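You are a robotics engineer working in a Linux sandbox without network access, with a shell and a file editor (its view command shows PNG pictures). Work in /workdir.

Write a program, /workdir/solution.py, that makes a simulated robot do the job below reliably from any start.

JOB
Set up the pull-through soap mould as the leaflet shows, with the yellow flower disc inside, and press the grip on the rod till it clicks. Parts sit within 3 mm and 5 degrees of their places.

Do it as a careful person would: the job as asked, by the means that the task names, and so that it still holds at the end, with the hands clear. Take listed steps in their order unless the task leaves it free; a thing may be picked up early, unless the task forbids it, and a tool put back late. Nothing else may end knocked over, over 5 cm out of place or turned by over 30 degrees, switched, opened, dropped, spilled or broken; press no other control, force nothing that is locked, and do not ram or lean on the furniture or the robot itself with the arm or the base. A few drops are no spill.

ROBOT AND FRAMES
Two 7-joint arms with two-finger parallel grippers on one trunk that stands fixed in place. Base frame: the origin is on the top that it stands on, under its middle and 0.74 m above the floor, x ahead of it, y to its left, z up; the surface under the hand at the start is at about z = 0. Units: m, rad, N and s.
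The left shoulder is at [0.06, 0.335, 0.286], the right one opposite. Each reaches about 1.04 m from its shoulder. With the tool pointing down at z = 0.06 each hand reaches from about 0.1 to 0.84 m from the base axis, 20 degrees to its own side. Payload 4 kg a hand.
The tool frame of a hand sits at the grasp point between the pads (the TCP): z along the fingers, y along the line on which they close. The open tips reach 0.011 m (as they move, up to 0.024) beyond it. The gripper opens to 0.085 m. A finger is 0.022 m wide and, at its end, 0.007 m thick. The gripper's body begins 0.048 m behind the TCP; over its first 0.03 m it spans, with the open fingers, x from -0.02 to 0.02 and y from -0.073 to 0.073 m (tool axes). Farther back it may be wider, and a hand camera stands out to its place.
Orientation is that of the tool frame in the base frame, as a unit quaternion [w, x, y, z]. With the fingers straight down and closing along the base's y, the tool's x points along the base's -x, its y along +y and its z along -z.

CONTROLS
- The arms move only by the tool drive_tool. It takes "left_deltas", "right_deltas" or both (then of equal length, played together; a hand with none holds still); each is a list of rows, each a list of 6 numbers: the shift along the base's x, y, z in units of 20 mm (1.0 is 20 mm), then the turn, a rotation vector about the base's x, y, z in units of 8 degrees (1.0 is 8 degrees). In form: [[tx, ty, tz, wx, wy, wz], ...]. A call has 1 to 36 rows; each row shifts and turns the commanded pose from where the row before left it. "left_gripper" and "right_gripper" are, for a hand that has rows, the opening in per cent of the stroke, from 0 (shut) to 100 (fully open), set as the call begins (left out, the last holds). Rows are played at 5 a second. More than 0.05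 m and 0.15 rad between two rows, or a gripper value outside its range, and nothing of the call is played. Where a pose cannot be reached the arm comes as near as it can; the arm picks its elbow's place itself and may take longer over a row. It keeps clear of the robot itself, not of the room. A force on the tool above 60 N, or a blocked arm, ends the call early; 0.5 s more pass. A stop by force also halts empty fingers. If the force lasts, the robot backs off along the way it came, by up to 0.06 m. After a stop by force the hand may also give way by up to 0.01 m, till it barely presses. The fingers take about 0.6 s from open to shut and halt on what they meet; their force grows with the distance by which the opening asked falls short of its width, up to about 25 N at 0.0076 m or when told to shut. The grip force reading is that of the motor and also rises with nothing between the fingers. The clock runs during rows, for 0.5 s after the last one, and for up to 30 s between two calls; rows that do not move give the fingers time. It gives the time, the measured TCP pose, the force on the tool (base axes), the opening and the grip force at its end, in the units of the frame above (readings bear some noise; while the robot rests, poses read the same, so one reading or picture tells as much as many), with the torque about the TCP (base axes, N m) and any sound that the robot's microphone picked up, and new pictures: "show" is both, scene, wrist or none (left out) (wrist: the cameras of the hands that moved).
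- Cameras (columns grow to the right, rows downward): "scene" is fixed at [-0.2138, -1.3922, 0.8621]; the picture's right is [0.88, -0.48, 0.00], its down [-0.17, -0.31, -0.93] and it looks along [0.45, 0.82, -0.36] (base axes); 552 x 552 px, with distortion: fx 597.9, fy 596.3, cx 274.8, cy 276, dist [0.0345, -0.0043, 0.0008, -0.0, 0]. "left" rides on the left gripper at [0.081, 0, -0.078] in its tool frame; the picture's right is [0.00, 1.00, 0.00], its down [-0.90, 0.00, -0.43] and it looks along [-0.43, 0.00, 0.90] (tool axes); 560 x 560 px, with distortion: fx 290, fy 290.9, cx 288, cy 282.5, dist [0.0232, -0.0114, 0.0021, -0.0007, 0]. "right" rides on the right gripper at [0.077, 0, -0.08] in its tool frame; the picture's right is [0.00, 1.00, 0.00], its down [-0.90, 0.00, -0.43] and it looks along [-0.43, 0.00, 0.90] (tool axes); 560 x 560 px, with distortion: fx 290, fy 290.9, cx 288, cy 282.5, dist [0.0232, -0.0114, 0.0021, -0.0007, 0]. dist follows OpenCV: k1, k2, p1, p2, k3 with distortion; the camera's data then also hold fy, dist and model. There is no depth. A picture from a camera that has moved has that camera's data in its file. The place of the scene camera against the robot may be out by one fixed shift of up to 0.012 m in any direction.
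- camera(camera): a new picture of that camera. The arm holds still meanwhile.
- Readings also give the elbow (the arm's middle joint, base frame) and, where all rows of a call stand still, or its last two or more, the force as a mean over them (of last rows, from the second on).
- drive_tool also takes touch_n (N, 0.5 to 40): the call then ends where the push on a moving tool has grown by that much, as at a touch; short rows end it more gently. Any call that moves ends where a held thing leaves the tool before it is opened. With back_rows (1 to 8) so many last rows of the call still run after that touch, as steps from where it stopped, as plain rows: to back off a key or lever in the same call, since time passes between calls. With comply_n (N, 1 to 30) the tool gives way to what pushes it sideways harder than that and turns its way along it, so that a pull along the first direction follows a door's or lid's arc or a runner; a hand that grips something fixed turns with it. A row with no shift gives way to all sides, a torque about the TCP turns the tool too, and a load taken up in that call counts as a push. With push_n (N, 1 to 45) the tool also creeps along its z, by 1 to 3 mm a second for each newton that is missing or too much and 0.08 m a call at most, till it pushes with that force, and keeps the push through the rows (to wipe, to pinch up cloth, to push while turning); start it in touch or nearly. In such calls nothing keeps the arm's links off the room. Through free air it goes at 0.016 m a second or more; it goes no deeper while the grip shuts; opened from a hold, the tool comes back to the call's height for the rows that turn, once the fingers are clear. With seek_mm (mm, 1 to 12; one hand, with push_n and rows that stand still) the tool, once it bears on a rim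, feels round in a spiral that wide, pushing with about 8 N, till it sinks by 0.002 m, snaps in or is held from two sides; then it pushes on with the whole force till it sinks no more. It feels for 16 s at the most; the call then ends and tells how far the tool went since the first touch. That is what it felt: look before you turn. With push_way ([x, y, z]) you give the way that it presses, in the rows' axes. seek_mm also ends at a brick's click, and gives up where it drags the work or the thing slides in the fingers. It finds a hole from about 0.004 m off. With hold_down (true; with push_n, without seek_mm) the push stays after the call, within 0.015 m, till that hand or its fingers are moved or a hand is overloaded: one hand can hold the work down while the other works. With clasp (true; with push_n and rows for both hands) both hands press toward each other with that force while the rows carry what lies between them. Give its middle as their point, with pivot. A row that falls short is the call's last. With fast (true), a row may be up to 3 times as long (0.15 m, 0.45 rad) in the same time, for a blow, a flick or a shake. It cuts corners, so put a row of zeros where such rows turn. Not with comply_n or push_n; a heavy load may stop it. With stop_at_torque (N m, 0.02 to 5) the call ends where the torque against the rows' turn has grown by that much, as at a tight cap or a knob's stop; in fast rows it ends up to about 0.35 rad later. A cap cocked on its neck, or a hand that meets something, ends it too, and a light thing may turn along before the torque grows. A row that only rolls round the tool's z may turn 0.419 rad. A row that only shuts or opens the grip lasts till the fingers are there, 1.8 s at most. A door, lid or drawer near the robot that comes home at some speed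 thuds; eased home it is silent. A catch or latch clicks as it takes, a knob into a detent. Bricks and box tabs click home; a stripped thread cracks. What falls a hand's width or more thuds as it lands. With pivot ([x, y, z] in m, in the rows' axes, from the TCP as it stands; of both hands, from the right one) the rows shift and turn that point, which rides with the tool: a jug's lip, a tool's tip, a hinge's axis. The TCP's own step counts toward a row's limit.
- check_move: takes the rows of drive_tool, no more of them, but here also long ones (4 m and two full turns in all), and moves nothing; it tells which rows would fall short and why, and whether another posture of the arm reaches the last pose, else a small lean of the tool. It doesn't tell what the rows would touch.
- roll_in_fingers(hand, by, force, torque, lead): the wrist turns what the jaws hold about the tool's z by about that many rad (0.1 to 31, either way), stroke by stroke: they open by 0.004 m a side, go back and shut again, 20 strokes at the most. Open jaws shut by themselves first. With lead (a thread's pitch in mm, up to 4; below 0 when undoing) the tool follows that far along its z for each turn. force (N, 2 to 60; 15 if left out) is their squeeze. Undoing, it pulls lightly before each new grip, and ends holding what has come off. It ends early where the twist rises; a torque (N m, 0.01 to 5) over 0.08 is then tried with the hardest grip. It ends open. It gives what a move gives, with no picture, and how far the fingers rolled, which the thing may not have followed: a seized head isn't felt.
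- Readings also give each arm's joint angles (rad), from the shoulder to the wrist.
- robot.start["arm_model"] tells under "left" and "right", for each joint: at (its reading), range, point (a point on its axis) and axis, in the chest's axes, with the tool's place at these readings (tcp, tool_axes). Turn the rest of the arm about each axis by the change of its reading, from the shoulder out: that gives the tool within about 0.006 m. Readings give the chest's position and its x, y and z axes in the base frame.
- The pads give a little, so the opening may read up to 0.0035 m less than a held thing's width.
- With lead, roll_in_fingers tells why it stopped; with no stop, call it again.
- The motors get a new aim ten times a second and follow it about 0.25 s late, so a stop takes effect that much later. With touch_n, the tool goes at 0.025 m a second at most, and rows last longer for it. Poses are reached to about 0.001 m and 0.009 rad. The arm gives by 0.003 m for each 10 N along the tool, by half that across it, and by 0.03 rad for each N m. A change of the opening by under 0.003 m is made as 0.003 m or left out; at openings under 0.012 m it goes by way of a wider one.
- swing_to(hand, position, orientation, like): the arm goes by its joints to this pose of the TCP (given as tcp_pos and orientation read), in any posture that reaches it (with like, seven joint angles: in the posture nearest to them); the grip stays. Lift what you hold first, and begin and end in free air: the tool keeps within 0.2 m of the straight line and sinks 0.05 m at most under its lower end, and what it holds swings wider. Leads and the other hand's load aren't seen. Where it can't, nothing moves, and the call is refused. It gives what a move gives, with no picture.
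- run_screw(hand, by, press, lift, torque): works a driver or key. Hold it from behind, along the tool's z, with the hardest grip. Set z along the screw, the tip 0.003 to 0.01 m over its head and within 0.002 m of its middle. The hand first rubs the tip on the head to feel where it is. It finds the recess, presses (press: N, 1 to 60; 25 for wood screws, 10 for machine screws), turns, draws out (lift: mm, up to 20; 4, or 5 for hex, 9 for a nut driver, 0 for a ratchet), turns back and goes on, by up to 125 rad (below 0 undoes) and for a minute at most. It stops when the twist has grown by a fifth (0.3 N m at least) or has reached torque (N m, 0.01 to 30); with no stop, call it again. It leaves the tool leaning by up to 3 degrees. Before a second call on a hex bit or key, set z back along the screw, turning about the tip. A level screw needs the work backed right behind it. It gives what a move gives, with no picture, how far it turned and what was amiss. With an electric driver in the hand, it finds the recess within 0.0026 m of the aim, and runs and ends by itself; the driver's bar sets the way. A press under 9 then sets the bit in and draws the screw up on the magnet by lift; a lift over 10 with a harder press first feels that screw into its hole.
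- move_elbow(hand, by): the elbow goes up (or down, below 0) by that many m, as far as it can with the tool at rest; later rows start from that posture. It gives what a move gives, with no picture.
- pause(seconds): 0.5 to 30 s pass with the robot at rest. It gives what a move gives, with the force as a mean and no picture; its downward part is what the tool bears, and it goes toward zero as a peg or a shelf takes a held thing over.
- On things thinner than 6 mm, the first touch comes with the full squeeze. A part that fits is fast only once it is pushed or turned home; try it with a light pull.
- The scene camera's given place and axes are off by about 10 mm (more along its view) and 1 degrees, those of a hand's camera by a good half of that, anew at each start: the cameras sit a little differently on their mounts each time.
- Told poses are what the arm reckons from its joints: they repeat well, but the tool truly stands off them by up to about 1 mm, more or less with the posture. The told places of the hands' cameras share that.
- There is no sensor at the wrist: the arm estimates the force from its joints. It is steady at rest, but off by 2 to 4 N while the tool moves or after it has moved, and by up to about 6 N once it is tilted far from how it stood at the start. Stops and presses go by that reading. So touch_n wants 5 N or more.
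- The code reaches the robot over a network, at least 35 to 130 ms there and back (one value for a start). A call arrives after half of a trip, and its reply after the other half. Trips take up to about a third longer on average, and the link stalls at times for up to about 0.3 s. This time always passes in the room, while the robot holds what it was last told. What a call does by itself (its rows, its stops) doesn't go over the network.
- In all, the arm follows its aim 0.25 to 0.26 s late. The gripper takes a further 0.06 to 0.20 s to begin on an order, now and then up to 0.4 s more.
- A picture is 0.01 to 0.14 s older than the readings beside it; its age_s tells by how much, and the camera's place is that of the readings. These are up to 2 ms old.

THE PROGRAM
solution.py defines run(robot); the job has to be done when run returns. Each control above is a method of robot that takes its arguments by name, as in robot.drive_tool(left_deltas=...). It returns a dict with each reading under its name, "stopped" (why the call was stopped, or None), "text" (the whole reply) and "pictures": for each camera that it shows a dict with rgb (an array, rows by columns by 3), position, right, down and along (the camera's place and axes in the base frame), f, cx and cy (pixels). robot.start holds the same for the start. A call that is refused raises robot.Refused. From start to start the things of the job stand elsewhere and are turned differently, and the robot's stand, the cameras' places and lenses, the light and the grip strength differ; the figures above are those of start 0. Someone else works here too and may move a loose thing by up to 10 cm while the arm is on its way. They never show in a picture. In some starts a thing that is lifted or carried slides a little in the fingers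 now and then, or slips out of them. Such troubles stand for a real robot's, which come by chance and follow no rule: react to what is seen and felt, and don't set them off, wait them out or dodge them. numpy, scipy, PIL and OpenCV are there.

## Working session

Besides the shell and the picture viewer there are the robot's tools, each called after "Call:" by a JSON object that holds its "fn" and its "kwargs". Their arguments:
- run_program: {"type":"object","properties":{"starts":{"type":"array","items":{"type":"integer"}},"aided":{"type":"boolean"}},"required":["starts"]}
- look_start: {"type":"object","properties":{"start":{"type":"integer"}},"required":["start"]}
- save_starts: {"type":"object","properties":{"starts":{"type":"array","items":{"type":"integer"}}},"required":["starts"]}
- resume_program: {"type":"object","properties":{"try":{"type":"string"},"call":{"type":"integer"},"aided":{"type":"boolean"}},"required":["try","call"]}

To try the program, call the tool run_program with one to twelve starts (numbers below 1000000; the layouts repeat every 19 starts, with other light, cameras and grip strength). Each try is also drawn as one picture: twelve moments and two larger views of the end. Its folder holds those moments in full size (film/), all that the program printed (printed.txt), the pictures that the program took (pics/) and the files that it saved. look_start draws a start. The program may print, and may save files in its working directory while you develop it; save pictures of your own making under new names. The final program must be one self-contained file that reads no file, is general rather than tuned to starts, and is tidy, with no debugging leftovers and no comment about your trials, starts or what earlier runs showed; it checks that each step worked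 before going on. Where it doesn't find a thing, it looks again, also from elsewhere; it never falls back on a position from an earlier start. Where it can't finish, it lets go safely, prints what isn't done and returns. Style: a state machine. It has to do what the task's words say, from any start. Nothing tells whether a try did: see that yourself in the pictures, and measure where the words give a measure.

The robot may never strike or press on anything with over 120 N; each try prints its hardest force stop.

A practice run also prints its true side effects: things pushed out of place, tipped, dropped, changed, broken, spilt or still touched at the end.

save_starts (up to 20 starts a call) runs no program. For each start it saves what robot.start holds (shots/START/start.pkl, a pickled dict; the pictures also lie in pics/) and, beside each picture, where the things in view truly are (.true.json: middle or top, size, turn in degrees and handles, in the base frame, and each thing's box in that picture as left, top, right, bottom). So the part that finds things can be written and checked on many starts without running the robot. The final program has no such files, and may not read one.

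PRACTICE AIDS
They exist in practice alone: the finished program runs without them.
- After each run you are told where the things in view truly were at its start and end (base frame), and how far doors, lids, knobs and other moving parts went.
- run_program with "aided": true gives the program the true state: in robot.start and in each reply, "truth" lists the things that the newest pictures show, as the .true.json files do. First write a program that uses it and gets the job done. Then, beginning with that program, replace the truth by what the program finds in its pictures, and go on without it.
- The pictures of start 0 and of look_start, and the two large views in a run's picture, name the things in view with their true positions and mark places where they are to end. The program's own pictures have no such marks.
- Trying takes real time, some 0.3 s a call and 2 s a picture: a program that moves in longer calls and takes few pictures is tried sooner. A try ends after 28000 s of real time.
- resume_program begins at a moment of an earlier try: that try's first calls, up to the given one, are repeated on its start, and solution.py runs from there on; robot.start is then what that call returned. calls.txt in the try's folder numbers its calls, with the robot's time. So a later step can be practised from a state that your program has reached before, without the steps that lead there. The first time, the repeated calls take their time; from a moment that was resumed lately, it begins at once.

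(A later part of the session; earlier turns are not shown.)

View /workdir/runs/036_start100/film.png

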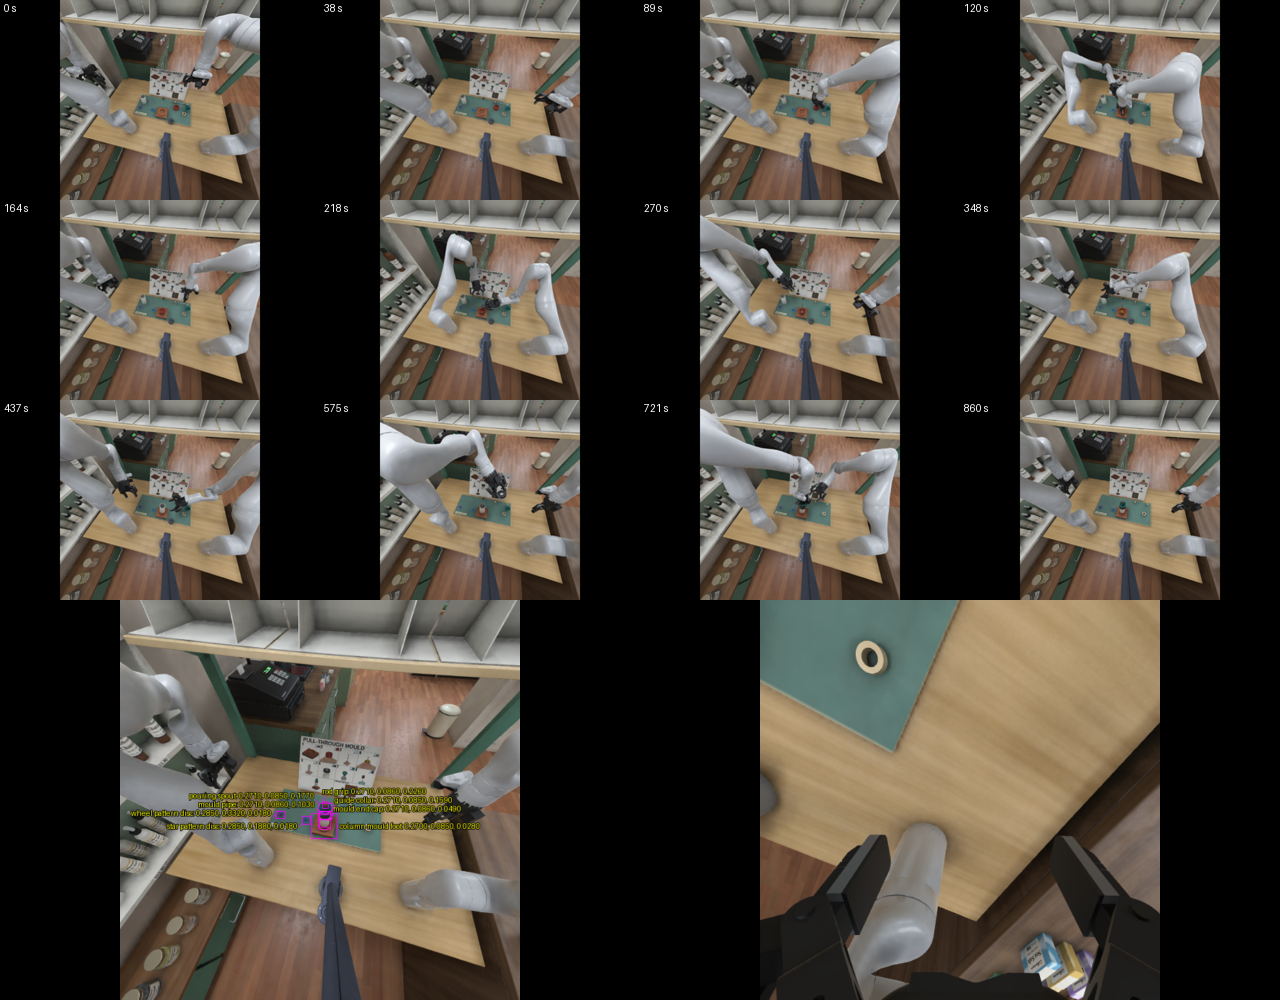

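```bash
cd /workdir && cat src/a_base.py src/c_fit.py
```

```text
"""Sets up the pull-through soap mould: cap, rod, flower disc, pipe, collar, spout and grip go into the foot.

The things are found by their colours and fitted to their edges in the hand cameras' pictures. One hand
carries each part while the other looks on from two sides. The state machine is the class Job, at the end.
"""

import collections
import contextlib
import copy
import itertools

import cv2
import numpy as np
from scipy.optimize import minimize
from scipy.spatial.transform import Rotation

MM = 0.001
UP = np.array([0.0, 0.0, 1.0])
SIDES = ("left", "right")
RANDOM = np.random.default_rng(0)


# ----------------------------------------------------------------------------
# Poses (4 x 4 matrices in the base frame)
# ----------------------------------------------------------------------------

def unit(v):
    return v / np.maximum(np.linalg.norm(v, axis=-1, keepdims=True), 1e-12)


def norm(v):
    return float(np.linalg.norm(v))


def rotation(vector):
    return cv2.Rodrigues(np.asarray(vector, float))[0]


def rotation_vector(matrix):
    return Rotation.from_matrix(matrix).as_rotvec()


def about(axis, degrees):
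    return rotation(np.eye(3)["xyz".index(axis)] * np.radians(degrees))


def pose(position=(0, 0, 0), axes=None):
    t = np.eye(4)
    t[:3, 3] = position
    if axes is not None:
        t[:3, :3] = axes
    return t


def inverse(t):
    return pose(-t[:3, :3].T @ t[:3, 3], t[:3, :3].T)


def apply(t, points):
    return np.asarray(points) @ t[:3, :3].T + t[:3, 3]


def shifted(t, by):
    return pose(t[:3, 3] + by, t[:3, :3])


def swing(a, b):
    """The shortest rotation that takes direction a to direction b."""
    axis = np.cross(a, b)
    if norm(axis) < 1e-9:
        return np.eye(3) if a @ b > 0 else rotation(np.pi * unit(np.cross(a, a[[1, 2, 0]] + [0.1, 0.2, 0.4])))
    return rotation(unit(axis) * np.arctan2(norm(axis), a @ b))


def angle(a, b):
    return float(np.degrees(np.arctan2(norm(np.cross(a, b)), a @ b)))


def heading(degrees):
    return np.array([np.cos(np.radians(degrees)), np.sin(np.radians(degrees)), 0.0])


def bearing(v):
    return float(np.degrees(np.arctan2(v[1], v[0])))


def leaning(azimuth, lean):
    """Tool axes with the camera toward azimuth and the hand leaning that way."""
    return about("z", azimuth) @ about("y", lean) @ np.diag([1.0, -1.0, -1.0])


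# ----------------------------------------------------------------------------
# The robot's shape and kinematics
# ----------------------------------------------------------------------------

STROKE = 0.085
CAMERA_PLACE = np.array([0.077, 0.0, -0.08])
CAMERA_VIEW = np.array([-0.431, 0.0, 0.902])


def fingertip(opening):
    """How far the fingertips reach beyond the TCP at this opening."""
    return np.sqrt(0.0575 ** 2 - (opening / 2 - 0.0057) ** 2) - 0.033


def hand_boxes(opening):
    """The hand as boxes (pose in the tool frame, half sizes); the two pads come first."""
    def box(centre, half):
        return pose(centre), np.array(half)

    def bar(a, b, width, thickness):
        a, b = np.array(a), np.array(b)
        return pose((a + b) / 2, swing(UP, unit(b - a))), np.array([width, thickness, norm(b - a) / 2])

    w, tip = opening / 2, fingertip(opening)
    knuckle = np.arctan2(-0.0061, 0.0315) + 0.8 * (1 - opening / STROKE)
    y, z = 0.0306 + 0.032 * np.cos(knuckle), -0.0835 + 0.032 * np.sin(knuckle)
    boxes = [box((0, s * (w + 0.00375), tip - 0.019), (0.011, 0.00375, 0.019)) for s in (1, -1)]
    for s in (1, -1):
        boxes += [box((0, s * (w + 0.0105), tip - 0.032), (0.009, 0.0035, 0.017)),
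                  box((0, s * (w + 0.0165), tip - 0.048), (0.0135, 0.0145, 0.009)),
                  bar((0, s * 0.0132, -0.0775), (0, s * (w + 0.0075), tip - 0.041), 0.0195, 0.006),
                  bar((0, s * y, z - 0.005), (0, s * (w + 0.0255), tip - 0.047), 0.012, 0.0065),
                  bar((0, s * 0.0306, -0.0835), (0, s * y, z), 0.012, 0.007)]
    return boxes + [box((0, 0, -0.059), (0.014, 0.022, 0.011)),
                    box((0, 0, -0.083), (0.016, 0.04, 0.015)),
                    box((0, 0, -0.121), (0.0375, 0.0375, 0.024)),
                    box((-0.041, 0, -0.1), (0.011, 0.018, 0.017)),
                    (pose((0.075, 0, -0.094), about("y", -25.5)), np.array([0.014, 0.02, 0.014])),
                    bar((0.08, 0, -0.095), (0.035, 0, -0.12), 0.006, 0.006),
                    box((0.05, 0, -0.153), (0.022, 0.046, 0.014))]


def box_points(frame, half, pitch):
    """Points on the surface of a box."""
    steps = [np.linspace(-h, h, int(np.ceil(2 * h / pitch)) + 1) for h in half]
    grid = np.array(list(itertools.product(*steps)))
    return apply(frame, grid[(np.abs(grid) >= half - 1e-9).any(axis=1)])


class Kinematics:
    """Forward and inverse kinematics of one arm, for many postures at a time."""

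    def __init__(self, start, side):
        model = start["arm_model"][side]
        chest = pose(start["chest position"], np.array(start["chest axes"]).T)
        self.rest = np.array(model["at"])
        self.limits = np.array(model["range"])
        self.points = apply(chest, model["point"])
        self.axes = unit(np.array(model["axis"]) @ chest[:3, :3].T)
        self.tool = chest @ pose(model["tcp"], Rotation.from_matrix(np.array(model["tool_axes"]).T).as_matrix())
        self.skew = np.array([np.cross(np.eye(3), a) for a in self.axes])
        tool, points, axes = (a[0] for a in self.forward(np.zeros((1, 7))))
        self.shoulder = np.r_[points[0, :2], points[1, 2]]
        self.lengths = np.diff([points[1, 2], points[3, 2], points[5, 2], tool[2, 3]])
        self.signs = np.sign(np.r_[axes[::2, 2], axes[1::2, 1]])[[0, 4, 1, 5, 2, 6, 3]]
        self.zero_axes = tool[:3, :3]

    def forward(self, q):
        """Tool poses, and a point and the axis of each joint."""
        d = (q - self.rest)[:, :, None, None]
        turns = np.eye(3) + np.sin(d) * self.skew + (1 - np.cos(d)) * (self.skew @ self.skew)
        r, t = np.broadcast_to(np.eye(3), (len(q), 3, 3)), np.zeros((len(q), 3))
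        points, axes = np.empty((len(q), 7, 3)), np.empty((len(q), 7, 3))
        for i in range(7):
            points[:, i], axes[:, i] = r @ self.points[i] + t, r @ self.axes[i]
            r = r @ turns[:, i]
            t = points[:, i] - r @ self.points[i]
        tool = np.tile(np.eye(4), (len(q), 1, 1))
        tool[:, :3, :3], tool[:, :3, 3] = r @ self.tool[:3, :3], r @ self.tool[:3, 3] + t
        return tool, points, axes

    def follow(self, q, goals, rounds=4):
        """Postures at the goals by the least joint motion, as the arm itself moves."""
        for _ in range(rounds):
            tool, points, axes = self.forward(q)
            turn = Rotation.from_matrix(goals[:, :3, :3] @ tool[:, :3, :3].transpose(0, 2, 1)).as_rotvec()
            error = np.hstack([goals[:, :3, 3] - tool[:, :3, 3], turn])
            jt = np.concatenate([np.cross(axes, tool[:, None, :3, 3] - points), axes], axis=2)
            q = q + (jt @ np.linalg.solve(jt.transpose(0, 2, 1) @ jt + 1e-5 * np.eye(6), error[..., None]))[..., 0]
        return q, np.abs(error).max(axis=1) < 0.002

    def slack(self, q):
        """The least distance of any joint from the ends of its range."""
        return np.minimum(q - self.limits[:, 0], self.limits[:, 1] - q).min(axis=-1)

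    def solve(self, goals, swivels=(0, -15, 15, -30, 30, -50, 50)):
        """Postures for tool poses, taking shoulder and wrist as ball joints.

        Gives the postures that lie within the joints' ranges, the index of the
        goal of each, and by how many degrees its elbow is swung from the top.
        """
        upper, fore, hand = self.lengths
        index, swivel = (a.ravel() for a in np.meshgrid(np.arange(len(goals)), swivels, indexing="ij"))
        reach = goals[index, :3, 3] - hand * goals[index, :3, 2] - self.shoulder
        span = np.linalg.norm(reach, axis=1, keepdims=True)
        along = reach / span
        top = unit(UP - along * along[:, 2:])
        out = top * np.cos(np.radians(swivel))[:, None] + np.cross(along, top) * np.sin(np.radians(swivel))[:, None]
        foot = (upper ** 2 - fore ** 2 + span ** 2) / (2 * span)
        elbow = foot * along + np.sqrt(np.maximum(upper ** 2 - foot ** 2, 0)) * out
        z = unit(elbow)
        y = unit(np.cross(out, along))
        arm = np.stack([np.cross(y, z), y, z], axis=2)
        z = unit(reach - elbow)
        forearm = np.stack([np.cross(y, z), y, z], axis=2)
        bend = np.arccos(np.clip(np.sum(arm[:, :, 2] * z, axis=1), -1, 1))
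        wrist = forearm.transpose(0, 2, 1) @ goals[index, :3, :3] @ self.zero_axes.T

        def ball(m, s):
            return np.stack([np.arctan2(s * m[:, 1, 2], s * m[:, 0, 2]), s * np.arccos(np.clip(m[:, 2, 2], -1, 1)),
                             np.arctan2(s * m[:, 2, 1], -s * m[:, 2, 0])], axis=1)

        q = np.vstack([np.hstack([ball(arm, a), bend[:, None], ball(wrist, b)])
                       for a in (1, -1) for b in (1, -1)]) * self.signs
        good = (self.slack(q) > 0.05) & np.tile(span[:, 0] < upper + fore - 0.01, 4)
        return q[good], np.tile(index, 4)[good], np.tile(swivel, 4)[good]

    def links(self, q):
        """Tool poses, and the arm from the shoulder to the flange as balls (centres, radii)."""
        tool, p, a = self.forward(q)
        flange = tool[:, :3, 3] - 0.17 * tool[:, :3, 2]

        def chain(u, v, n):
            return [u + (v - u) * k / n for k in range(1, n)]

        balls = (chain(p[:, 1], p[:, 3], 8) + [p[:, 3] + 0.03 * a[:, 3], p[:, 3] - 0.03 * a[:, 3]]
                 + chain(p[:, 3], p[:, 5], 7) + [p[:, 5] + 0.025 * a[:, 5], p[:, 5] - 0.025 * a[:, 5]]
                 + chain(p[:, 5], flange, 4) + [flange])
        radii = np.array([0.058] * 7 + [0.058] * 2 + [0.052] * 6 + [0.047] * 2 + [0.052, 0.048, 0.044, 0.044])
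        return tool, np.stack(balls, axis=1), radii


# ----------------------------------------------------------------------------
# Pictures, and fitting shapes to their edges
# ----------------------------------------------------------------------------

def hidden(eye, points, screens, bodies=()):
    """Which points lie behind one of the screens (blocks) or bodies."""
    rays, distance = unit(points - eye), np.linalg.norm(points - eye, axis=1)
    covered = np.zeros(len(points), bool)

    def passing(middle, radius):
        gap = norm(middle - eye)
        return np.flatnonzero(rays @ (middle - eye) >= (np.sqrt(gap ** 2 - radius ** 2) if gap > radius else -gap))

    for block in screens:
        near = passing(block.frame[:3, 3], norm(block.half) + MM)
        if len(near):
            entry = box_entry(apply(block.inward, eye), rays[near] @ block.frame[:3, :3], block.half + MM / 2)
            covered[near] |= entry < distance[near]
    for body in bodies:
        near = passing(body.middle, np.hypot(body.shape.radius, body.shape.height / 2))
        if len(near):
            entry = body.shape.hit(apply(inverse(body.pose), eye), rays[near] @ body.pose[:3, :3])
            covered[near] |= entry < distance[near] - MM
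    return covered


class Lens:
    """What a camera's data leave out: how it truly sits on its mount, and its colour cast."""

    def __init__(self):
        self.mount, self.cast = np.eye(4), np.zeros(2)


class View:
    """A hand camera's picture; screens are the blocks that hide things in it."""

    def __init__(self, picture, lens, screens):
        self.image = picture["rgb"].astype(np.float32)
        axes = np.stack([picture[k] for k in ("right", "down", "along")], axis=1)
        self.told = pose(picture["position"], Rotation.from_matrix(axes).as_matrix())
        self.matrix = np.array([[picture["f"], 0, picture["cx"]], [0, picture["fy"], picture["cy"]], [0, 0, 1]])
        self.distortion = np.array(picture["dist"], float)
        self.lens, self.screens, self.shift = lens, screens, np.zeros(3)
        logs = np.log(cv2.GaussianBlur(self.image, (0, 0), 0.8) + 8)
        self.tint, self.brightness = logs[..., ::2] - logs[..., 1:2], logs.mean(axis=2)
        self.grid = np.mgrid[2:self.image.shape[0]:4, 2:self.image.shape[1]:4][::-1].reshape(2, -1).T
        self.likenesses = {}

    @property
    def pose(self):
        return shifted(self.told @ self.lens.mount, self.shift)

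    def project(self, points):
        """Pixels of points; those far outside the field of view land outside the picture."""
        local = apply(inverse(self.pose), points)
        x, y = np.moveaxis(np.clip(local[..., :2] / np.maximum(local[..., 2:], 1e-6), -1.6, 1.6), -1, 0)
        k1, k2, p1, p2, k3 = self.distortion
        r = x * x + y * y
        gain = 1 + np.minimum(r, 2.5) * (k1 + np.minimum(r, 2.5) * (k2 + np.minimum(r, 2.5) * k3))
        bent = np.stack([x * gain + 2 * p1 * x * y + p2 * (r + 2 * x * x),
                         y * gain + p1 * (r + 2 * y * y) + 2 * p2 * x * y], axis=-1)
        return bent * np.diag(self.matrix)[:2] + self.matrix[:2, 2]

    def rays(self, pixels):
        flat = cv2.undistortPoints(np.array(pixels, float).reshape(-1, 1, 2), self.matrix, self.distortion)[:, 0]
        return unit(np.c_[flat, np.ones(len(flat))]) @ self.pose[:3, :3].T

    def within(self, pixels, margin=0):
        return ((pixels >= margin) & (pixels <= np.array(self.image.shape[1::-1]) - 1 - margin)).all(axis=-1)

    def hidden(self, points, others=()):
        return hidden(self.pose[:3, 3], points, self.screens, others)

    def likeness(self, name):
        """How much each pixel looks like the thing, from 0 to 1."""
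        if name not in self.likenesses:
            self.likenesses[name] = self.streaks() if name == "rod" else self.coloured(*COLOURS[name])
        return self.likenesses[name]

    def coloured(self, a, b, width, brightnesses):
        a, b = np.float32(a), np.float32(b)
        offset = self.tint - np.float32(self.lens.cast + a)
        share = np.clip(offset @ (b - a) / ((b - a) @ (b - a)), 0, 1)
        variance = width ** 2 + 2 * np.exp(-2 * self.brightness)
        square = ((offset - share[..., None] * (b - a)) ** 2).sum(axis=2) / variance
        beyond = (self.brightness - np.clip(self.brightness, *brightnesses)) / 0.15
        return np.minimum(1.3 * np.exp(-(square + beyond ** 2) / 2), 1)

    def streaks(self):
        """Thin stripes that are greyer than both their sides; that is how bright steel shows."""
        colour = np.linalg.norm(self.tint - np.float32(self.lens.cast), axis=2)
        around = cv2.morphologyEx(colour, cv2.MORPH_CLOSE, cv2.getStructuringElement(cv2.MORPH_ELLIPSE, (15, 15)))
        depth = (around - colour) / (around + 0.15) * (self.brightness > 3)
        return np.clip((depth - np.maximum(0.15, 0.4 * cv2.dilate(depth, np.ones((7, 7))))) / 0.2, 0, 1)

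    def votes(self, name, others=()):
        """How much each pixel speaks for the thing (1) or against it (-1); 0 where the bench is hidden."""
        eye, rays = self.pose[:3, 3], self.rays(self.grid)
        bench = eye + rays * ((0.012 - eye[2]) / np.minimum(rays[:, 2], -0.1))[:, None]
        seen = (rays[:, 2] < -0.1) & ~self.hidden(bench, others)
        seen = cv2.resize(seen.reshape(-1, len(np.unique(self.grid[:, 0]))).astype(np.float32), self.image.shape[1::-1])
        seen[[0, -1]] = seen[:, [0, -1]] = 0
        return (2 * self.likeness(name) - 1) * seen

    def balance(self):
        """Take the camera's colour cast from the kit's board, if enough of it shows."""
        green = np.mean(COLOURS["board"][:2], axis=0)
        below = self.grid[self.rays(self.grid)[:, 2] < -0.8]
        tints, cast = self.tint[below[:, 1], below[:, 0]] - green, np.zeros(2)
        for width in (0.15, 0.08, 0.05):
            near = np.linalg.norm(tints - cast, axis=1) < width
            if near.sum() < 300:
                return
            cast = np.median(tints[near], axis=0)
        self.lens.cast = cast


def sample(image, pixels):
    flat = pixels.reshape(len(pixels), -1, 2).astype(np.float32)
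    values = cv2.remap(image, flat, None, cv2.INTER_LINEAR, borderMode=cv2.BORDER_REPLICATE)
    return values.reshape(pixels.shape[:-1] + image.shape[2:])


class Body:
    """A shape at a pose, with a prior: where it is expected, and how surely along and about which axes."""

    def __init__(self, name, where, spread=(30, 30, 30), swing_spread=(30, 30, 30), axes=None):
        self.name, self.shape, self.pose = name, SHAPES[name], where.copy()
        self.support, self.seen = 0.0, 0
        self.expect(spread, swing_spread, axes)

    def expect(self, spread, swing_spread, axes=None):
        """Take the present pose as the expected one, give or take so many mm and degrees."""
        axes = np.eye(3) if axes is None else axes
        self.expected = self.pose.copy()
        self.certainty = np.zeros((6, 6))
        self.certainty[:3, :3] = axes / (np.array(spread) * MM) ** 2 @ axes.T
        self.certainty[3:, 3:] = axes / np.radians(swing_spread) ** 2 @ axes.T
        return self

    @property
    def place(self):
        return self.pose[:3, 3]

    @property
    def axis(self):
        return self.pose[:3, 2]

    @property
    def tilt(self):
        return angle(self.axis, UP)

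    @property
    def middle(self):
        return self.at(self.shape.height / 2)

    @property
    def lowest(self):
        return apply(self.pose, self.shape.skin)[:, 2].min()

    @property
    def evidence(self):
        """How much the edges that were found outweigh those that were missed."""
        return self.seen * (self.support - 0.25)

    @property
    def reversed(self):
        """The pose with the ends changed round."""
        return self.pose @ pose(UP * self.shape.height, about("x", 180))

    def at(self, height):
        return self.place + height * self.axis

    def edges(self, view, others=(), pitch=3.0):
        """The visible edge points, their pixels and normals, and the pixels that they move per m."""
        eye = view.pose[:3, 3]
        distance = norm(self.middle - eye)
        if not view.within(view.project(apply(self.pose, self.shape.skin))).any():
            return None
        points, tangents = self.shape.edges(apply(inverse(self.pose), eye), pitch * distance / view.matrix[0, 0])
        points, tangents = apply(self.pose, points), tangents @ self.pose[:3, :3].T
        moved = view.project(points + 1e-4 * np.vstack([np.zeros(3), np.eye(3)])[:, None])
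        pixels, slopes = moved[0], (moved[1:] - moved[0]) / 1e-4
        along = np.einsum("nk,knj->nj", tangents, slopes)
        normals = unit(along)[:, ::-1] * [1, -1]
        keep = view.within(pixels, 4) & (np.linalg.norm(along, axis=1) * distance > 0.15 * view.matrix[0, 0])
        keep[keep] = ~view.hidden(points[keep], [b for b in others if b.name != self.name])
        if keep.sum() < 8:
            return None
        return points[keep], pixels[keep], normals[keep], np.einsum("nj,knj->nk", normals, slopes)[keep]

    def match(self, view, pixels, normals, reach):
        """Along each normal, the offset in pixels of the picture's matching edge, and its weight from 0 to 1.

        An edge has to show the body's colour on the sides where the body lies, unless it is the shiny rod.
        With a long reach, all points first vote on a common shift.
        """
        steps = np.arange(-reach - 2, reach + 2.01, 0.5)
        line = pixels[:, None] + normals[:, None] * steps[:, None]
        aside = (normals[:, ::-1] * [1, -1])[:, None, None] * np.array([-1.2, 0, 1.2])[:, None]
        colours = sample(view.image, line[:, :, None] + aside).mean(axis=2)
        slope = np.linalg.norm(colours[:, 4:-2] - colours[:, 2:-4], axis=2) / (25 + colours.mean(axis=(1, 2)))[:, None]
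        before, here, after = slope[:, :-2], slope[:, 1:-1], slope[:, 2:]
        steps = steps[4:-4]

        like = sample(view.likeness(self.name), line)
        rays = view.rays(np.vstack([pixels - 1.5 * normals, pixels + 1.5 * normals])) @ self.pose[:3, :3]
        inside = np.isfinite(self.shape.hit(apply(inverse(self.pose), view.pose[:3, 3]), rays)).reshape(2, -1, 1)
        like = np.stack([np.maximum(like[:, :-8], like[:, 1:-7]), np.maximum(like[:, 8:], like[:, 7:-1])])
        least = 0.85 * (self.name == "rod")
        agreement = np.where(inside, np.maximum(0.3 + 0.7 * like, least), 1 - 0.7 * like).prod(axis=0)
        clear = np.where((here >= before) & (here > after), np.clip((here - 0.015) / 0.07, 0, 1), 0) * agreement

        common = np.zeros(len(pixels))
        if reach > 3:
            shifts = np.mgrid[-reach:reach + 1, -reach:reach + 1].reshape(2, -1).T
            shifts = shifts[np.linalg.norm(shifts, axis=1) <= reach]
            blurred = cv2.blur(cv2.dilate(clear, np.ones((1, 3))), (3, 1))
            columns = np.round(2 * (normals @ shifts.T + reach)).astype(int)
            votes = np.take_along_axis(blurred, columns, axis=1).sum(axis=0)
            common = normals @ shifts[np.argmax(votes * (1 - 0.2 * np.linalg.norm(shifts, axis=1) / reach))]
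        window = min(reach, 3)
        merit = clear * (0.15 + here) * np.exp(-((steps - common[:, None]) / window) ** 2)
        best = np.arange(len(pixels)), merit.argmax(axis=1)
        bend = np.minimum(before[best] - 2 * here[best] + after[best], -1e-9)
        offset = steps[best[1]] + np.clip(0.25 * (before[best] - after[best]) / bend, -0.25, 0.25)
        return offset, clear[best] / (1 + ((offset - common) / (0.35 * window)) ** 2)


def fit(bodies, views, reaches=(5, 3, 2, 2), others=(), lenses=(), play=0.0):
    """Move the bodies till their edges lie on those of the views.

    The mounts of the given lenses are corrected along with them, and each view
    may shift by about play (m). Each body's support becomes the share of its
    visible edges that was found.
    """
    first_view, first_mount = 6 * len(bodies), 6 * len(bodies) + 3 * len(views)
    size = first_mount + 6 * len(lenses)
    for reach in reaches:
        matrix, vector = np.zeros((size, size)), np.zeros(size)

        def prior(first, certainty, error):
            span = slice(first, first + len(error))
            matrix[span, span] += certainty
            vector[span] += certainty @ error

        for i, body in enumerate(bodies):
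            prior(6 * i, body.certainty, np.r_[body.expected[:3, 3] - body.place,
                                               rotation_vector(body.expected[:3, :3] @ body.pose[:3, :3].T)])
            found = [np.zeros(0)]
            for j, view in enumerate(views):
                edges = body.edges(view, [*bodies, *others], 3 if reach <= 3 else 4.5)
                if edges is None:
                    continue
                points, pixels, normals, slopes = edges
                offset, weight = body.match(view, pixels, normals, reach)
                found.append(weight)
                weight = weight * weight.mean()
                columns = [np.arange(6) + 6 * i, np.arange(3) + first_view + 3 * j]
                blocks = [slopes, np.cross(points - body.place, slopes), -slopes]
                if view.lens in lenses:
                    camera = view.pose
                    columns.append(np.arange(6) + first_mount + 6 * lenses.index(view.lens))
                    blocks += [-slopes @ camera[:3, :3], -np.cross(points - camera[:3, 3], slopes) @ camera[:3, :3]]
                columns, jacobian = np.concatenate(columns), np.hstack(blocks)
                matrix[np.ix_(columns, columns)] += jacobian.T * weight @ jacobian
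                vector[columns] += jacobian.T @ (weight * offset)
            found = np.concatenate(found)
            body.support, body.seen = found.sum() / max(len(found), 20), len(found)
        for j, view in enumerate(views):
            prior(first_view + 3 * j, np.eye(3) / max(play, 1e-6) ** 2, -view.shift)
        for k, lens in enumerate(lenses):
            prior(first_mount + 6 * k, np.diag(1 / np.repeat([6 * MM, 0.012], 3) ** 2),
                  -np.r_[lens.mount[:3, 3], rotation_vector(lens.mount[:3, :3])])
        step = np.linalg.solve(matrix, vector)
        for i, body in enumerate(bodies):
            change = step[6 * i:][:6]
            body.pose = pose(body.place + change[:3], rotation(change[3:]) @ body.pose[:3, :3])
        for j, view in enumerate(views):
            view.shift = view.shift + step[first_view + 3 * j:][:3]
        for k, lens in enumerate(lenses):
            change = step[first_mount + 6 * k:][:6]
            lens.mount = lens.mount @ pose(change[:3], rotation(change[3:]))
    for view in views:
        view.shift = np.zeros(3)


def fit_among(body, trials, views, others):
    """Fit the body from whichever of the trial poses agrees best with the views; the first is the likeliest."""
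    rivals = [copy.copy(body) for _ in trials]
    for rival, where in zip(rivals, trials):
        rival.pose = rival.expected = where
    first = rivals[0]
    for reaches, kept in (((6, 3), 3), ((4, 3, 2, 2), 1)):
        for rival in rivals:
            fit([rival], views, reaches, others, play=MM)
        rivals = sorted(rivals, key=lambda rival: -rival.evidence - 0.01 * rival.seen * (rival is first))[:kept]
    vars(body).update(vars(rivals[0]))
```

Call:
{"fn": "run_program", "kwargs": {"starts": [110,111,112,113,114,115,116,117,118]}}

```text
start 110: the program ran to its end; ended at 978 s after 485 calls; force stops 0; side effects: none; picture: runs/037_start110/film.png
truly, at the start (base frame, m): column mould foot middle [0.212, 0.136, 0.028], turned -91.0 degrees; mould end cap middle [0.352, 0.267, 0.023], turned -71.0 degrees; pull rod middle [0.364, -0.044, 0.032], turned -1.0 degrees; flower pattern disc middle [0.139, 0.318, 0.016], turned -93.0 degrees; mould pipe middle [0.453, 0.474, 0.025], turned -41.0 degrees; guide collar middle [0.202, -0.02, 0.018], turned 169.0 degrees; pouring spout middle [0.243, -0.12, 0.033], turned 1.0 degrees; rod grip middle [0.315, 0.117, 0.022], turned 95.0 degrees; leaflet middle [0.535, 0.118, 0.133], turned -90.0 degrees; star pattern disc middle [0.229, 0.239, 0.018], turned -91.0 degrees; column mould kit board middle [0.272, 0.135, 0.018], turned -91.0 degrees; wheel pattern disc middle [0.231, 0.383, 0.018], turned -91.0 degrees
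truly, at the end (base frame, m): column mould foot middle [0.213, 0.136, 0.028], turned -91.0 degrees; mould end cap middle [0.213, 0.136, 0.049], turned -87.0 degrees; pull rod middle [0.213, 0.136, 0.132], turned 127.0 degrees; mould pipe middle [0.213, 0.136, 0.103], turned -161.0 degrees; guide collar middle [0.213, 0.136, 0.159], turned 136.0 degrees; pouring spout middle [0.212, 0.136, 0.177], turned 90.0 degrees; rod grip middle [0.213, 0.136, 0.226], turned -116.0 degrees; wheel pattern disc middle [0.231, 0.383, 0.018], turned -91.0 degrees; star pattern disc middle [0.229, 0.239, 0.018], turned -91.0 degrees
fetch (disc): there is no free way for the right arm
fetch (disc): there is no free way for the right arm
aim (collar): the collar caught on its way down
The mould is set up.

start 111: the program ran to its end; ended at 750 s after 377 calls; force stops 0; side effects: none; picture: runs/037_start111/film.png
truly, at the start (base frame, m): column mould foot middle [0.301, 0.151, 0.028], turned -20.0 degrees; mould end cap middle [0.402, 0.298, 0.023], turned 96.0 degrees; pull rod middle [0.387, -0.019, 0.032], turned -4.0 degrees; flower pattern disc middle [0.191, 0.297, 0.018], turned 104.0 degrees; mould pipe middle [0.348, 0.419, 0.069], turned -19.0 degrees; guide collar middle [0.256, 0.043, 0.018], turned -94.0 degrees; pouring spout middle [0.197, -0.067, 0.033], turned -152.0 degrees; rod grip middle [0.413, 0.185, 0.022], turned -48.0 degrees; leaflet middle [0.573, 0.159, 0.133], turned -89.0 degrees; column mould kit board middle [0.305, 0.165, 0.018], turned -94.0 degrees; star pattern disc middle [0.266, 0.271, 0.018], turned -94.0 degrees; wheel pattern disc middle [0.276, 0.414, 0.018], turned -94.0 degrees; leaflet middle [0.556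, 0.185, 0.773], turned 90.0 degrees
truly, at the end (base frame, m): column mould foot middle [0.301, 0.151, 0.028], turned -20.0 degrees; mould end cap middle [0.301, 0.151, 0.049], turned 62.0 degrees; pull rod middle [0.302, 0.151, 0.132], turned 128.0 degrees; mould pipe middle [0.301, 0.151, 0.103], turned -9.0 degrees; guide collar middle [0.302, 0.152, 0.159], turned -98.0 degrees; pouring spout middle [0.302, 0.152, 0.177], turned 172.0 degrees; rod grip middle [0.302, 0.151, 0.226], turned 22.0 degrees; star pattern disc middle [0.266, 0.271, 0.018], turned -94.0 degrees; column mould kit board middle [0.305, 0.165, 0.018], turned -94.0 degrees
The mould is set up.

start 112: the program ran to its end; ended at 725 s after 331 calls; force stops 0; side effects: none; picture: runs/037_start112/film.png
truly, at the start (base frame, m): column mould foot middle [0.274, 0.083, 0.028], turned -89.0 degrees; mould end cap middle [0.418, 0.169, 0.023], turned -172.0 degrees; pull rod middle [0.43, -0.093, 0.032], turned 1.0 degrees; flower pattern disc middle [0.197, 0.288, 0.016], turned 65.0 degrees; mould pipe middle [0.413, 0.331, 0.069], turned 151.0 degrees; guide collar middle [0.222, -0.105, 0.018], turned 83.0 degrees; pouring spout middle [0.374, -0.237, 0.018], turned 14.0 degrees; rod grip middle [0.439, 0.071, 0.022], turned 159.0 degrees; star pattern disc middle [0.288, 0.186, 0.018], turned -89.0 degrees; leaflet middle [0.58, 0.085, 0.133], turned -90.0 degrees; wheel pattern disc middle [0.286, 0.33, 0.018], turned -89.0 degrees; column mould kit board middle [0.334, 0.084, 0.018], turned -89.0 degrees; leaflet middle [0.556, 0.085, 0.773], turned 90.0 degrees
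truly, at the end (base frame, m): column mould foot middle [0.274, 0.083, 0.028], turned -89.0 degrees; mould end cap middle [0.274, 0.083, 0.049], turned 161.0 degrees; pull rod middle [0.273, 0.083, 0.132], turned 137.0 degrees; mould pipe middle [0.274, 0.083, 0.103], turned 122.0 degrees; guide collar middle [0.274, 0.083, 0.159], turned -81.0 degrees; pouring spout middle [0.275, 0.084, 0.177], turned 136.0 degrees; rod grip middle [0.273, 0.083, 0.226], turned 175.0 degrees; star pattern disc middle [0.288, 0.186, 0.018], turned -89.0 degrees
The mould is set up.

start 113: the program ran to its end; ended at 742 s after 354 calls; force stops 0; side effects: none; picture: runs/037_start113/film.png
truly, at the start (base frame, m): column mould foot middle [0.208, 0.189, 0.026], turned -89.0 degrees; mould end cap middle [0.411, 0.256, 0.023], turned -140.0 degrees; pull rod middle [0.424, 0.007, 0.032], turned 0.0 degrees; flower pattern disc middle [0.276, 0.071, 0.018], turned -16.0 degrees; mould pipe middle [0.366, 0.471, 0.069], turned 38.0 degrees; guide collar middle [0.276, -0.101, 0.018], turned -131.0 degrees; pouring spout middle [0.37, -0.042, 0.033], turned -81.0 degrees; rod grip middle [0.364, 0.148, 0.022], turned 171.0 degrees; leaflet middle [0.578, 0.174, 0.133], turned -89.0 degrees; column mould kit board middle [0.33, 0.185, 0.018], turned -90.0 degrees; wheel pattern disc middle [0.285, 0.432, 0.018], turned -90.0 degrees; star pattern disc middle [0.285, 0.288, 0.018], turned -90.0 degrees
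truly, at the end (base frame, m): column mould foot middle [0.237, 0.19, 0.028], turned -88.0 degrees; mould end cap middle [0.237, 0.191, 0.049], turned -123.0 degrees; pull rod middle [0.238, 0.191, 0.132], turned -175.0 degrees; mould pipe middle [0.237, 0.191, 0.103], turned 25.0 degrees; guide collar middle [0.238, 0.191, 0.16], turned 110.0 degrees; pouring spout middle [0.238, 0.192, 0.178], turned -35.0 degrees; rod grip middle [0.238, 0.191, 0.226], turned 172.0 degrees; wheel pattern disc middle [0.285, 0.432, 0.018], turned -90.0 degrees; star pattern disc middle [0.285, 0.288, 0.018], turned -90.0 degrees; column mould kit board middle [0.33, 0.185, 0.018], turned -90.0 degrees
The mould is set up.

start 114: the program ran to its end; ended at 760 s after 361 calls; force stops 0; side effects: none; picture: runs/037_start114/film.png
truly, at the start (base frame, m): column mould foot middle [0.231, 0.078, 0.028], turned -116.0 degrees; mould end cap middle [0.393, 0.075, 0.023], turned -171.0 degrees; pull rod middle [0.424, -0.093, 0.032], turned 0.0 degrees; flower pattern disc middle [0.428, 0.384, 0.015], turned -42.0 degrees; mould pipe middle [0.202, 0.25, 0.069], turned 102.0 degrees; guide collar middle [0.23, -0.053, 0.018], turned 87.0 degrees; pouring spout middle [0.334, -0.06, 0.033], turned -29.0 degrees; rod grip middle [0.44, 0.14, 0.022], turned 12.0 degrees; star pattern disc middle [0.285, 0.188, 0.018], turned -90.0 degrees; wheel pattern disc middle [0.285, 0.332, 0.018], turned -90.0 degrees; leaflet middle [0.577, 0.046, 0.133], turned -89.0 degrees; column mould kit board middle [0.33, 0.085, 0.018], turned -90.0 degrees
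truly, at the end (base frame, m): column mould foot middle [0.231, 0.078, 0.028], turned -116.0 degrees; mould end cap middle [0.231, 0.079, 0.049], turned -108.0 degrees; pull rod middle [0.231, 0.079, 0.132], turned 139.0 degrees; mould pipe middle [0.231, 0.079, 0.103], turned 107.0 degrees; guide collar middle [0.231, 0.078, 0.159], turned 76.0 degrees; pouring spout middle [0.231, 0.078, 0.177], turned 140.0 degrees; rod grip middle [0.231, 0.079, 0.226], turned 175.0 degrees; wheel pattern disc middle [0.285, 0.332, 0.018], turned -90.0 degrees; star pattern disc middle [0.285, 0.188, 0.018], turned -90.0 degrees
The mould is set up.

start 115: the program ran to its end; ended at 521 s after 222 calls; force stops 0; side effects: none; picture: runs/037_start115/film.png
truly, at the start (base frame, m): column mould foot middle [0.17, -0.073, 0.027], turned 91.0 degrees; mould end cap middle [0.357, 0.213, 0.023], turned 165.0 degrees; pull rod middle [0.38, -0.039, 0.032], turned 1.0 degrees; flower pattern disc middle [0.282, 0.321, 0.018], turned 2.0 degrees; mould pipe middle [0.382, 0.419, 0.069], turned 94.0 degrees; guide collar middle [0.21, 0.027, 0.018], turned -94.0 degrees; pouring spout middle [0.302, -0.174, 0.019], turned 50.0 degrees; rod grip middle [0.361, 0.118, 0.022], turned -176.0 degrees; leaflet middle [0.53, 0.135, 0.133], turned -90.0 degrees; star pattern disc middle [0.235, 0.239, 0.018], turned -89.0 degrees; column mould kit board middle [0.282, 0.137, 0.018], turned -89.0 degrees; wheel pattern disc middle [0.232, 0.383, 0.018], turned -89.0 degrees; leaflet middle [0.506, 0.135, 0.773], turned 90.0 degrees; leaflet middle [0.506, -0.293, 0.773], turned 90.0 degrees
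truly, at the end (base frame, m): column mould foot middle [0.184, -0.075, 0.027], turned 90.0 degrees; mould end cap middle [0.184, -0.076, 0.048], turned 102.0 degrees; pull rod middle [0.073, -0.08, 0.034], turned 39.0 degrees; flower pattern disc middle [0.282, 0.321, 0.018], turned 2.0 degrees; mould pipe middle [0.382, 0.419, 0.069], turned 94.0 degrees; guide collar middle [0.21, 0.027, 0.018], turned -94.0 degrees; pouring spout middle [0.317, -0.182, 0.019], turned 3.0 degrees; rod grip middle [0.361, 0.118, 0.022], turned -176.0 degrees; wheel pattern disc middle [0.232, 0.383, 0.018], turned -89.0 degrees; star pattern disc middle [0.235, 0.239, 0.018], turned -89.0 degrees
seat (rod): the rod caught on the cap
seat (rod): the rod caught on the cap
inspect (rod): the rod does not show in the mould
inspect (rod): the rod does not show in the mould
fetch (rod): there is no free way for the left arm
fetch (rod): there is no free way for the left arm
fetch (rod): there is no free way for the left arm
fetch (rod): there is no free way for the left arm
fetch (rod): there is no free way for the left arm
fetch (rod): there is no free way for the left arm
Not done: the rod, disc, pipe, collar, spout, grip.

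start 116: the program ran to its end; ended at 722 s after 362 calls; force stops 0; side effects: none; picture: runs/037_start116/film.png
truly, at the start (base frame, m): column mould foot middle [0.263, 0.176, 0.028], turned -91.0 degrees; mould end cap middle [0.416, 0.171, 0.023], turned 13.0 degrees; pull rod middle [0.415, -0.004, 0.032], turned -1.0 degrees; flower pattern disc middle [0.219, 0.302, 0.018], turned -177.0 degrees; mould pipe middle [0.382, 0.462, 0.069], turned 72.0 degrees; guide collar middle [0.207, -0.05, 0.018], turned 54.0 degrees; pouring spout middle [0.202, 0.072, 0.033], turned 77.0 degrees; rod grip middle [0.429, 0.264, 0.022], turned -163.0 degrees; leaflet middle [0.584, 0.163, 0.133], turned -90.0 degrees; column mould kit board middle [0.323, 0.175, 0.018], turned -91.0 degrees; wheel pattern disc middle [0.28, 0.423, 0.018], turned -91.0 degrees; star pattern disc middle [0.279, 0.279, 0.018], turned -91.0 degrees; leaflet middle [0.556, 0.613, 0.773], turned 90.0 degrees
truly, at the end (base frame, m): column mould foot middle [0.263, 0.176, 0.028], turned -90.0 degrees; mould end cap middle [0.263, 0.177, 0.049], turned 15.0 degrees; pull rod middle [0.263, 0.177, 0.132], turned 150.0 degrees; mould pipe middle [0.263, 0.177, 0.103], turned 58.0 degrees; guide collar middle [0.263, 0.178, 0.159], turned -6.0 degrees; pouring spout middle [0.263, 0.178, 0.177], turned 46.0 degrees; rod grip middle [0.263, 0.177, 0.226], turned 48.0 degrees; wheel pattern disc middle [0.28, 0.423, 0.018], turned -91.0 degrees; star pattern disc middle [0.279, 0.279, 0.018], turned -91.0 degrees
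aim (spout): the spout caught on its way down
The mould is set up.

start 117: the program ran to its end; ended at 897 s after 399 calls; force stops 0; side effects: none; picture: runs/037_start117/film.png
truly, at the start (base frame, m): column mould foot middle [0.269, 0.063, 0.028], turned -91.0 degrees; mould end cap middle [0.357, 0.163, 0.023], turned 174.0 degrees; pull rod middle [0.42, -0.117, 0.032], turned -1.0 degrees; flower pattern disc middle [0.306, -0.053, 0.018], turned 37.0 degrees; mould pipe middle [0.505, 0.412, 0.025], turned -38.0 degrees; guide collar middle [0.353, -0.179, 0.018], turned 44.0 degrees; pouring spout middle [0.203, -0.122, 0.033], turned -174.0 degrees; rod grip middle [0.414, 0.049, 0.022], turned 174.0 degrees; star pattern disc middle [0.285, 0.166, 0.018], turned -91.0 degrees; wheel pattern disc middle [0.288, 0.31, 0.018], turned -91.0 degrees; column mould kit board middle [0.329, 0.063, 0.018], turned -91.0 degrees; leaflet middle [0.58, 0.085, 0.133], turned -90.0 degrees; leaflet middle [0.556, 0.085, 0.773], turned 90.0 degrees
truly, at the end (base frame, m): column mould foot middle [0.269, 0.064, 0.028], turned -91.0 degrees; mould end cap middle [0.269, 0.064, 0.049], turned 99.0 degrees; pull rod middle [0.269, 0.065, 0.132], turned 133.0 degrees; mould pipe middle [0.269, 0.064, 0.103], turned -139.0 degrees; guide collar middle [0.269, 0.065, 0.159], turned -3.0 degrees; pouring spout middle [0.27, 0.065, 0.177], turned -100.0 degrees; rod grip middle [0.27, 0.065, 0.226], turned -70.0 degrees; wheel pattern disc middle [0.288, 0.31, 0.018], turned -91.0 degrees
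fetch (grip): the grip is not where it was
carry (grip): the grip slipped out of the fingers
The mould is set up.

start 118: the program ran to its end; ended at 896 s after 424 calls; force stops 0; side effects: none; picture: runs/037_start118/film.png
truly, at the start (base frame, m): column mould foot middle [0.22, 0.085, 0.028], turned -90.0 degrees; mould end cap middle [0.347, 0.055, 0.023], turned -169.0 degrees; pull rod middle [0.374, -0.093, 0.032], turned 0.0 degrees; flower pattern disc middle [0.203, 0.262, 0.018], turned -112.0 degrees; mould pipe middle [0.37, 0.347, 0.069], turned -99.0 degrees; guide collar middle [0.292, -0.095, 0.018], turned 144.0 degrees; pouring spout middle [0.112, -0.038, 0.018], turned -63.0 degrees; rod grip middle [0.349, 0.132, 0.022], turned 49.0 degrees; leaflet middle [0.524, 0.081, 0.133], turned -89.0 degrees; column mould kit board middle [0.28, 0.085, 0.018], turned -90.0 degrees; wheel pattern disc middle [0.235, 0.332, 0.018], turned -90.0 degrees; star pattern disc middle [0.235, 0.188, 0.018], turned -90.0 degrees
truly, at the end (base frame, m): column mould foot middle [0.22, 0.085, 0.028], turned -90.0 degrees; mould end cap middle [0.22, 0.085, 0.049], turned 161.0 degrees; pull rod middle [0.22, 0.086, 0.132], turned 150.0 degrees; mould pipe middle [0.221, 0.086, 0.103], turned -84.0 degrees; guide collar middle [0.221, 0.086, 0.159], turned 54.0 degrees; pouring spout middle [0.221, 0.087, 0.177], turned -55.0 degrees; rod grip middle [0.22, 0.086, 0.226], turned 64.0 degrees; wheel pattern disc middle [0.235, 0.332, 0.018], turned -90.0 degrees; star pattern disc middle [0.235, 0.188, 0.018], turned -90.0 degrees
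fetch (disc): the disc slipped out of the fingers
The mould is set up.
```

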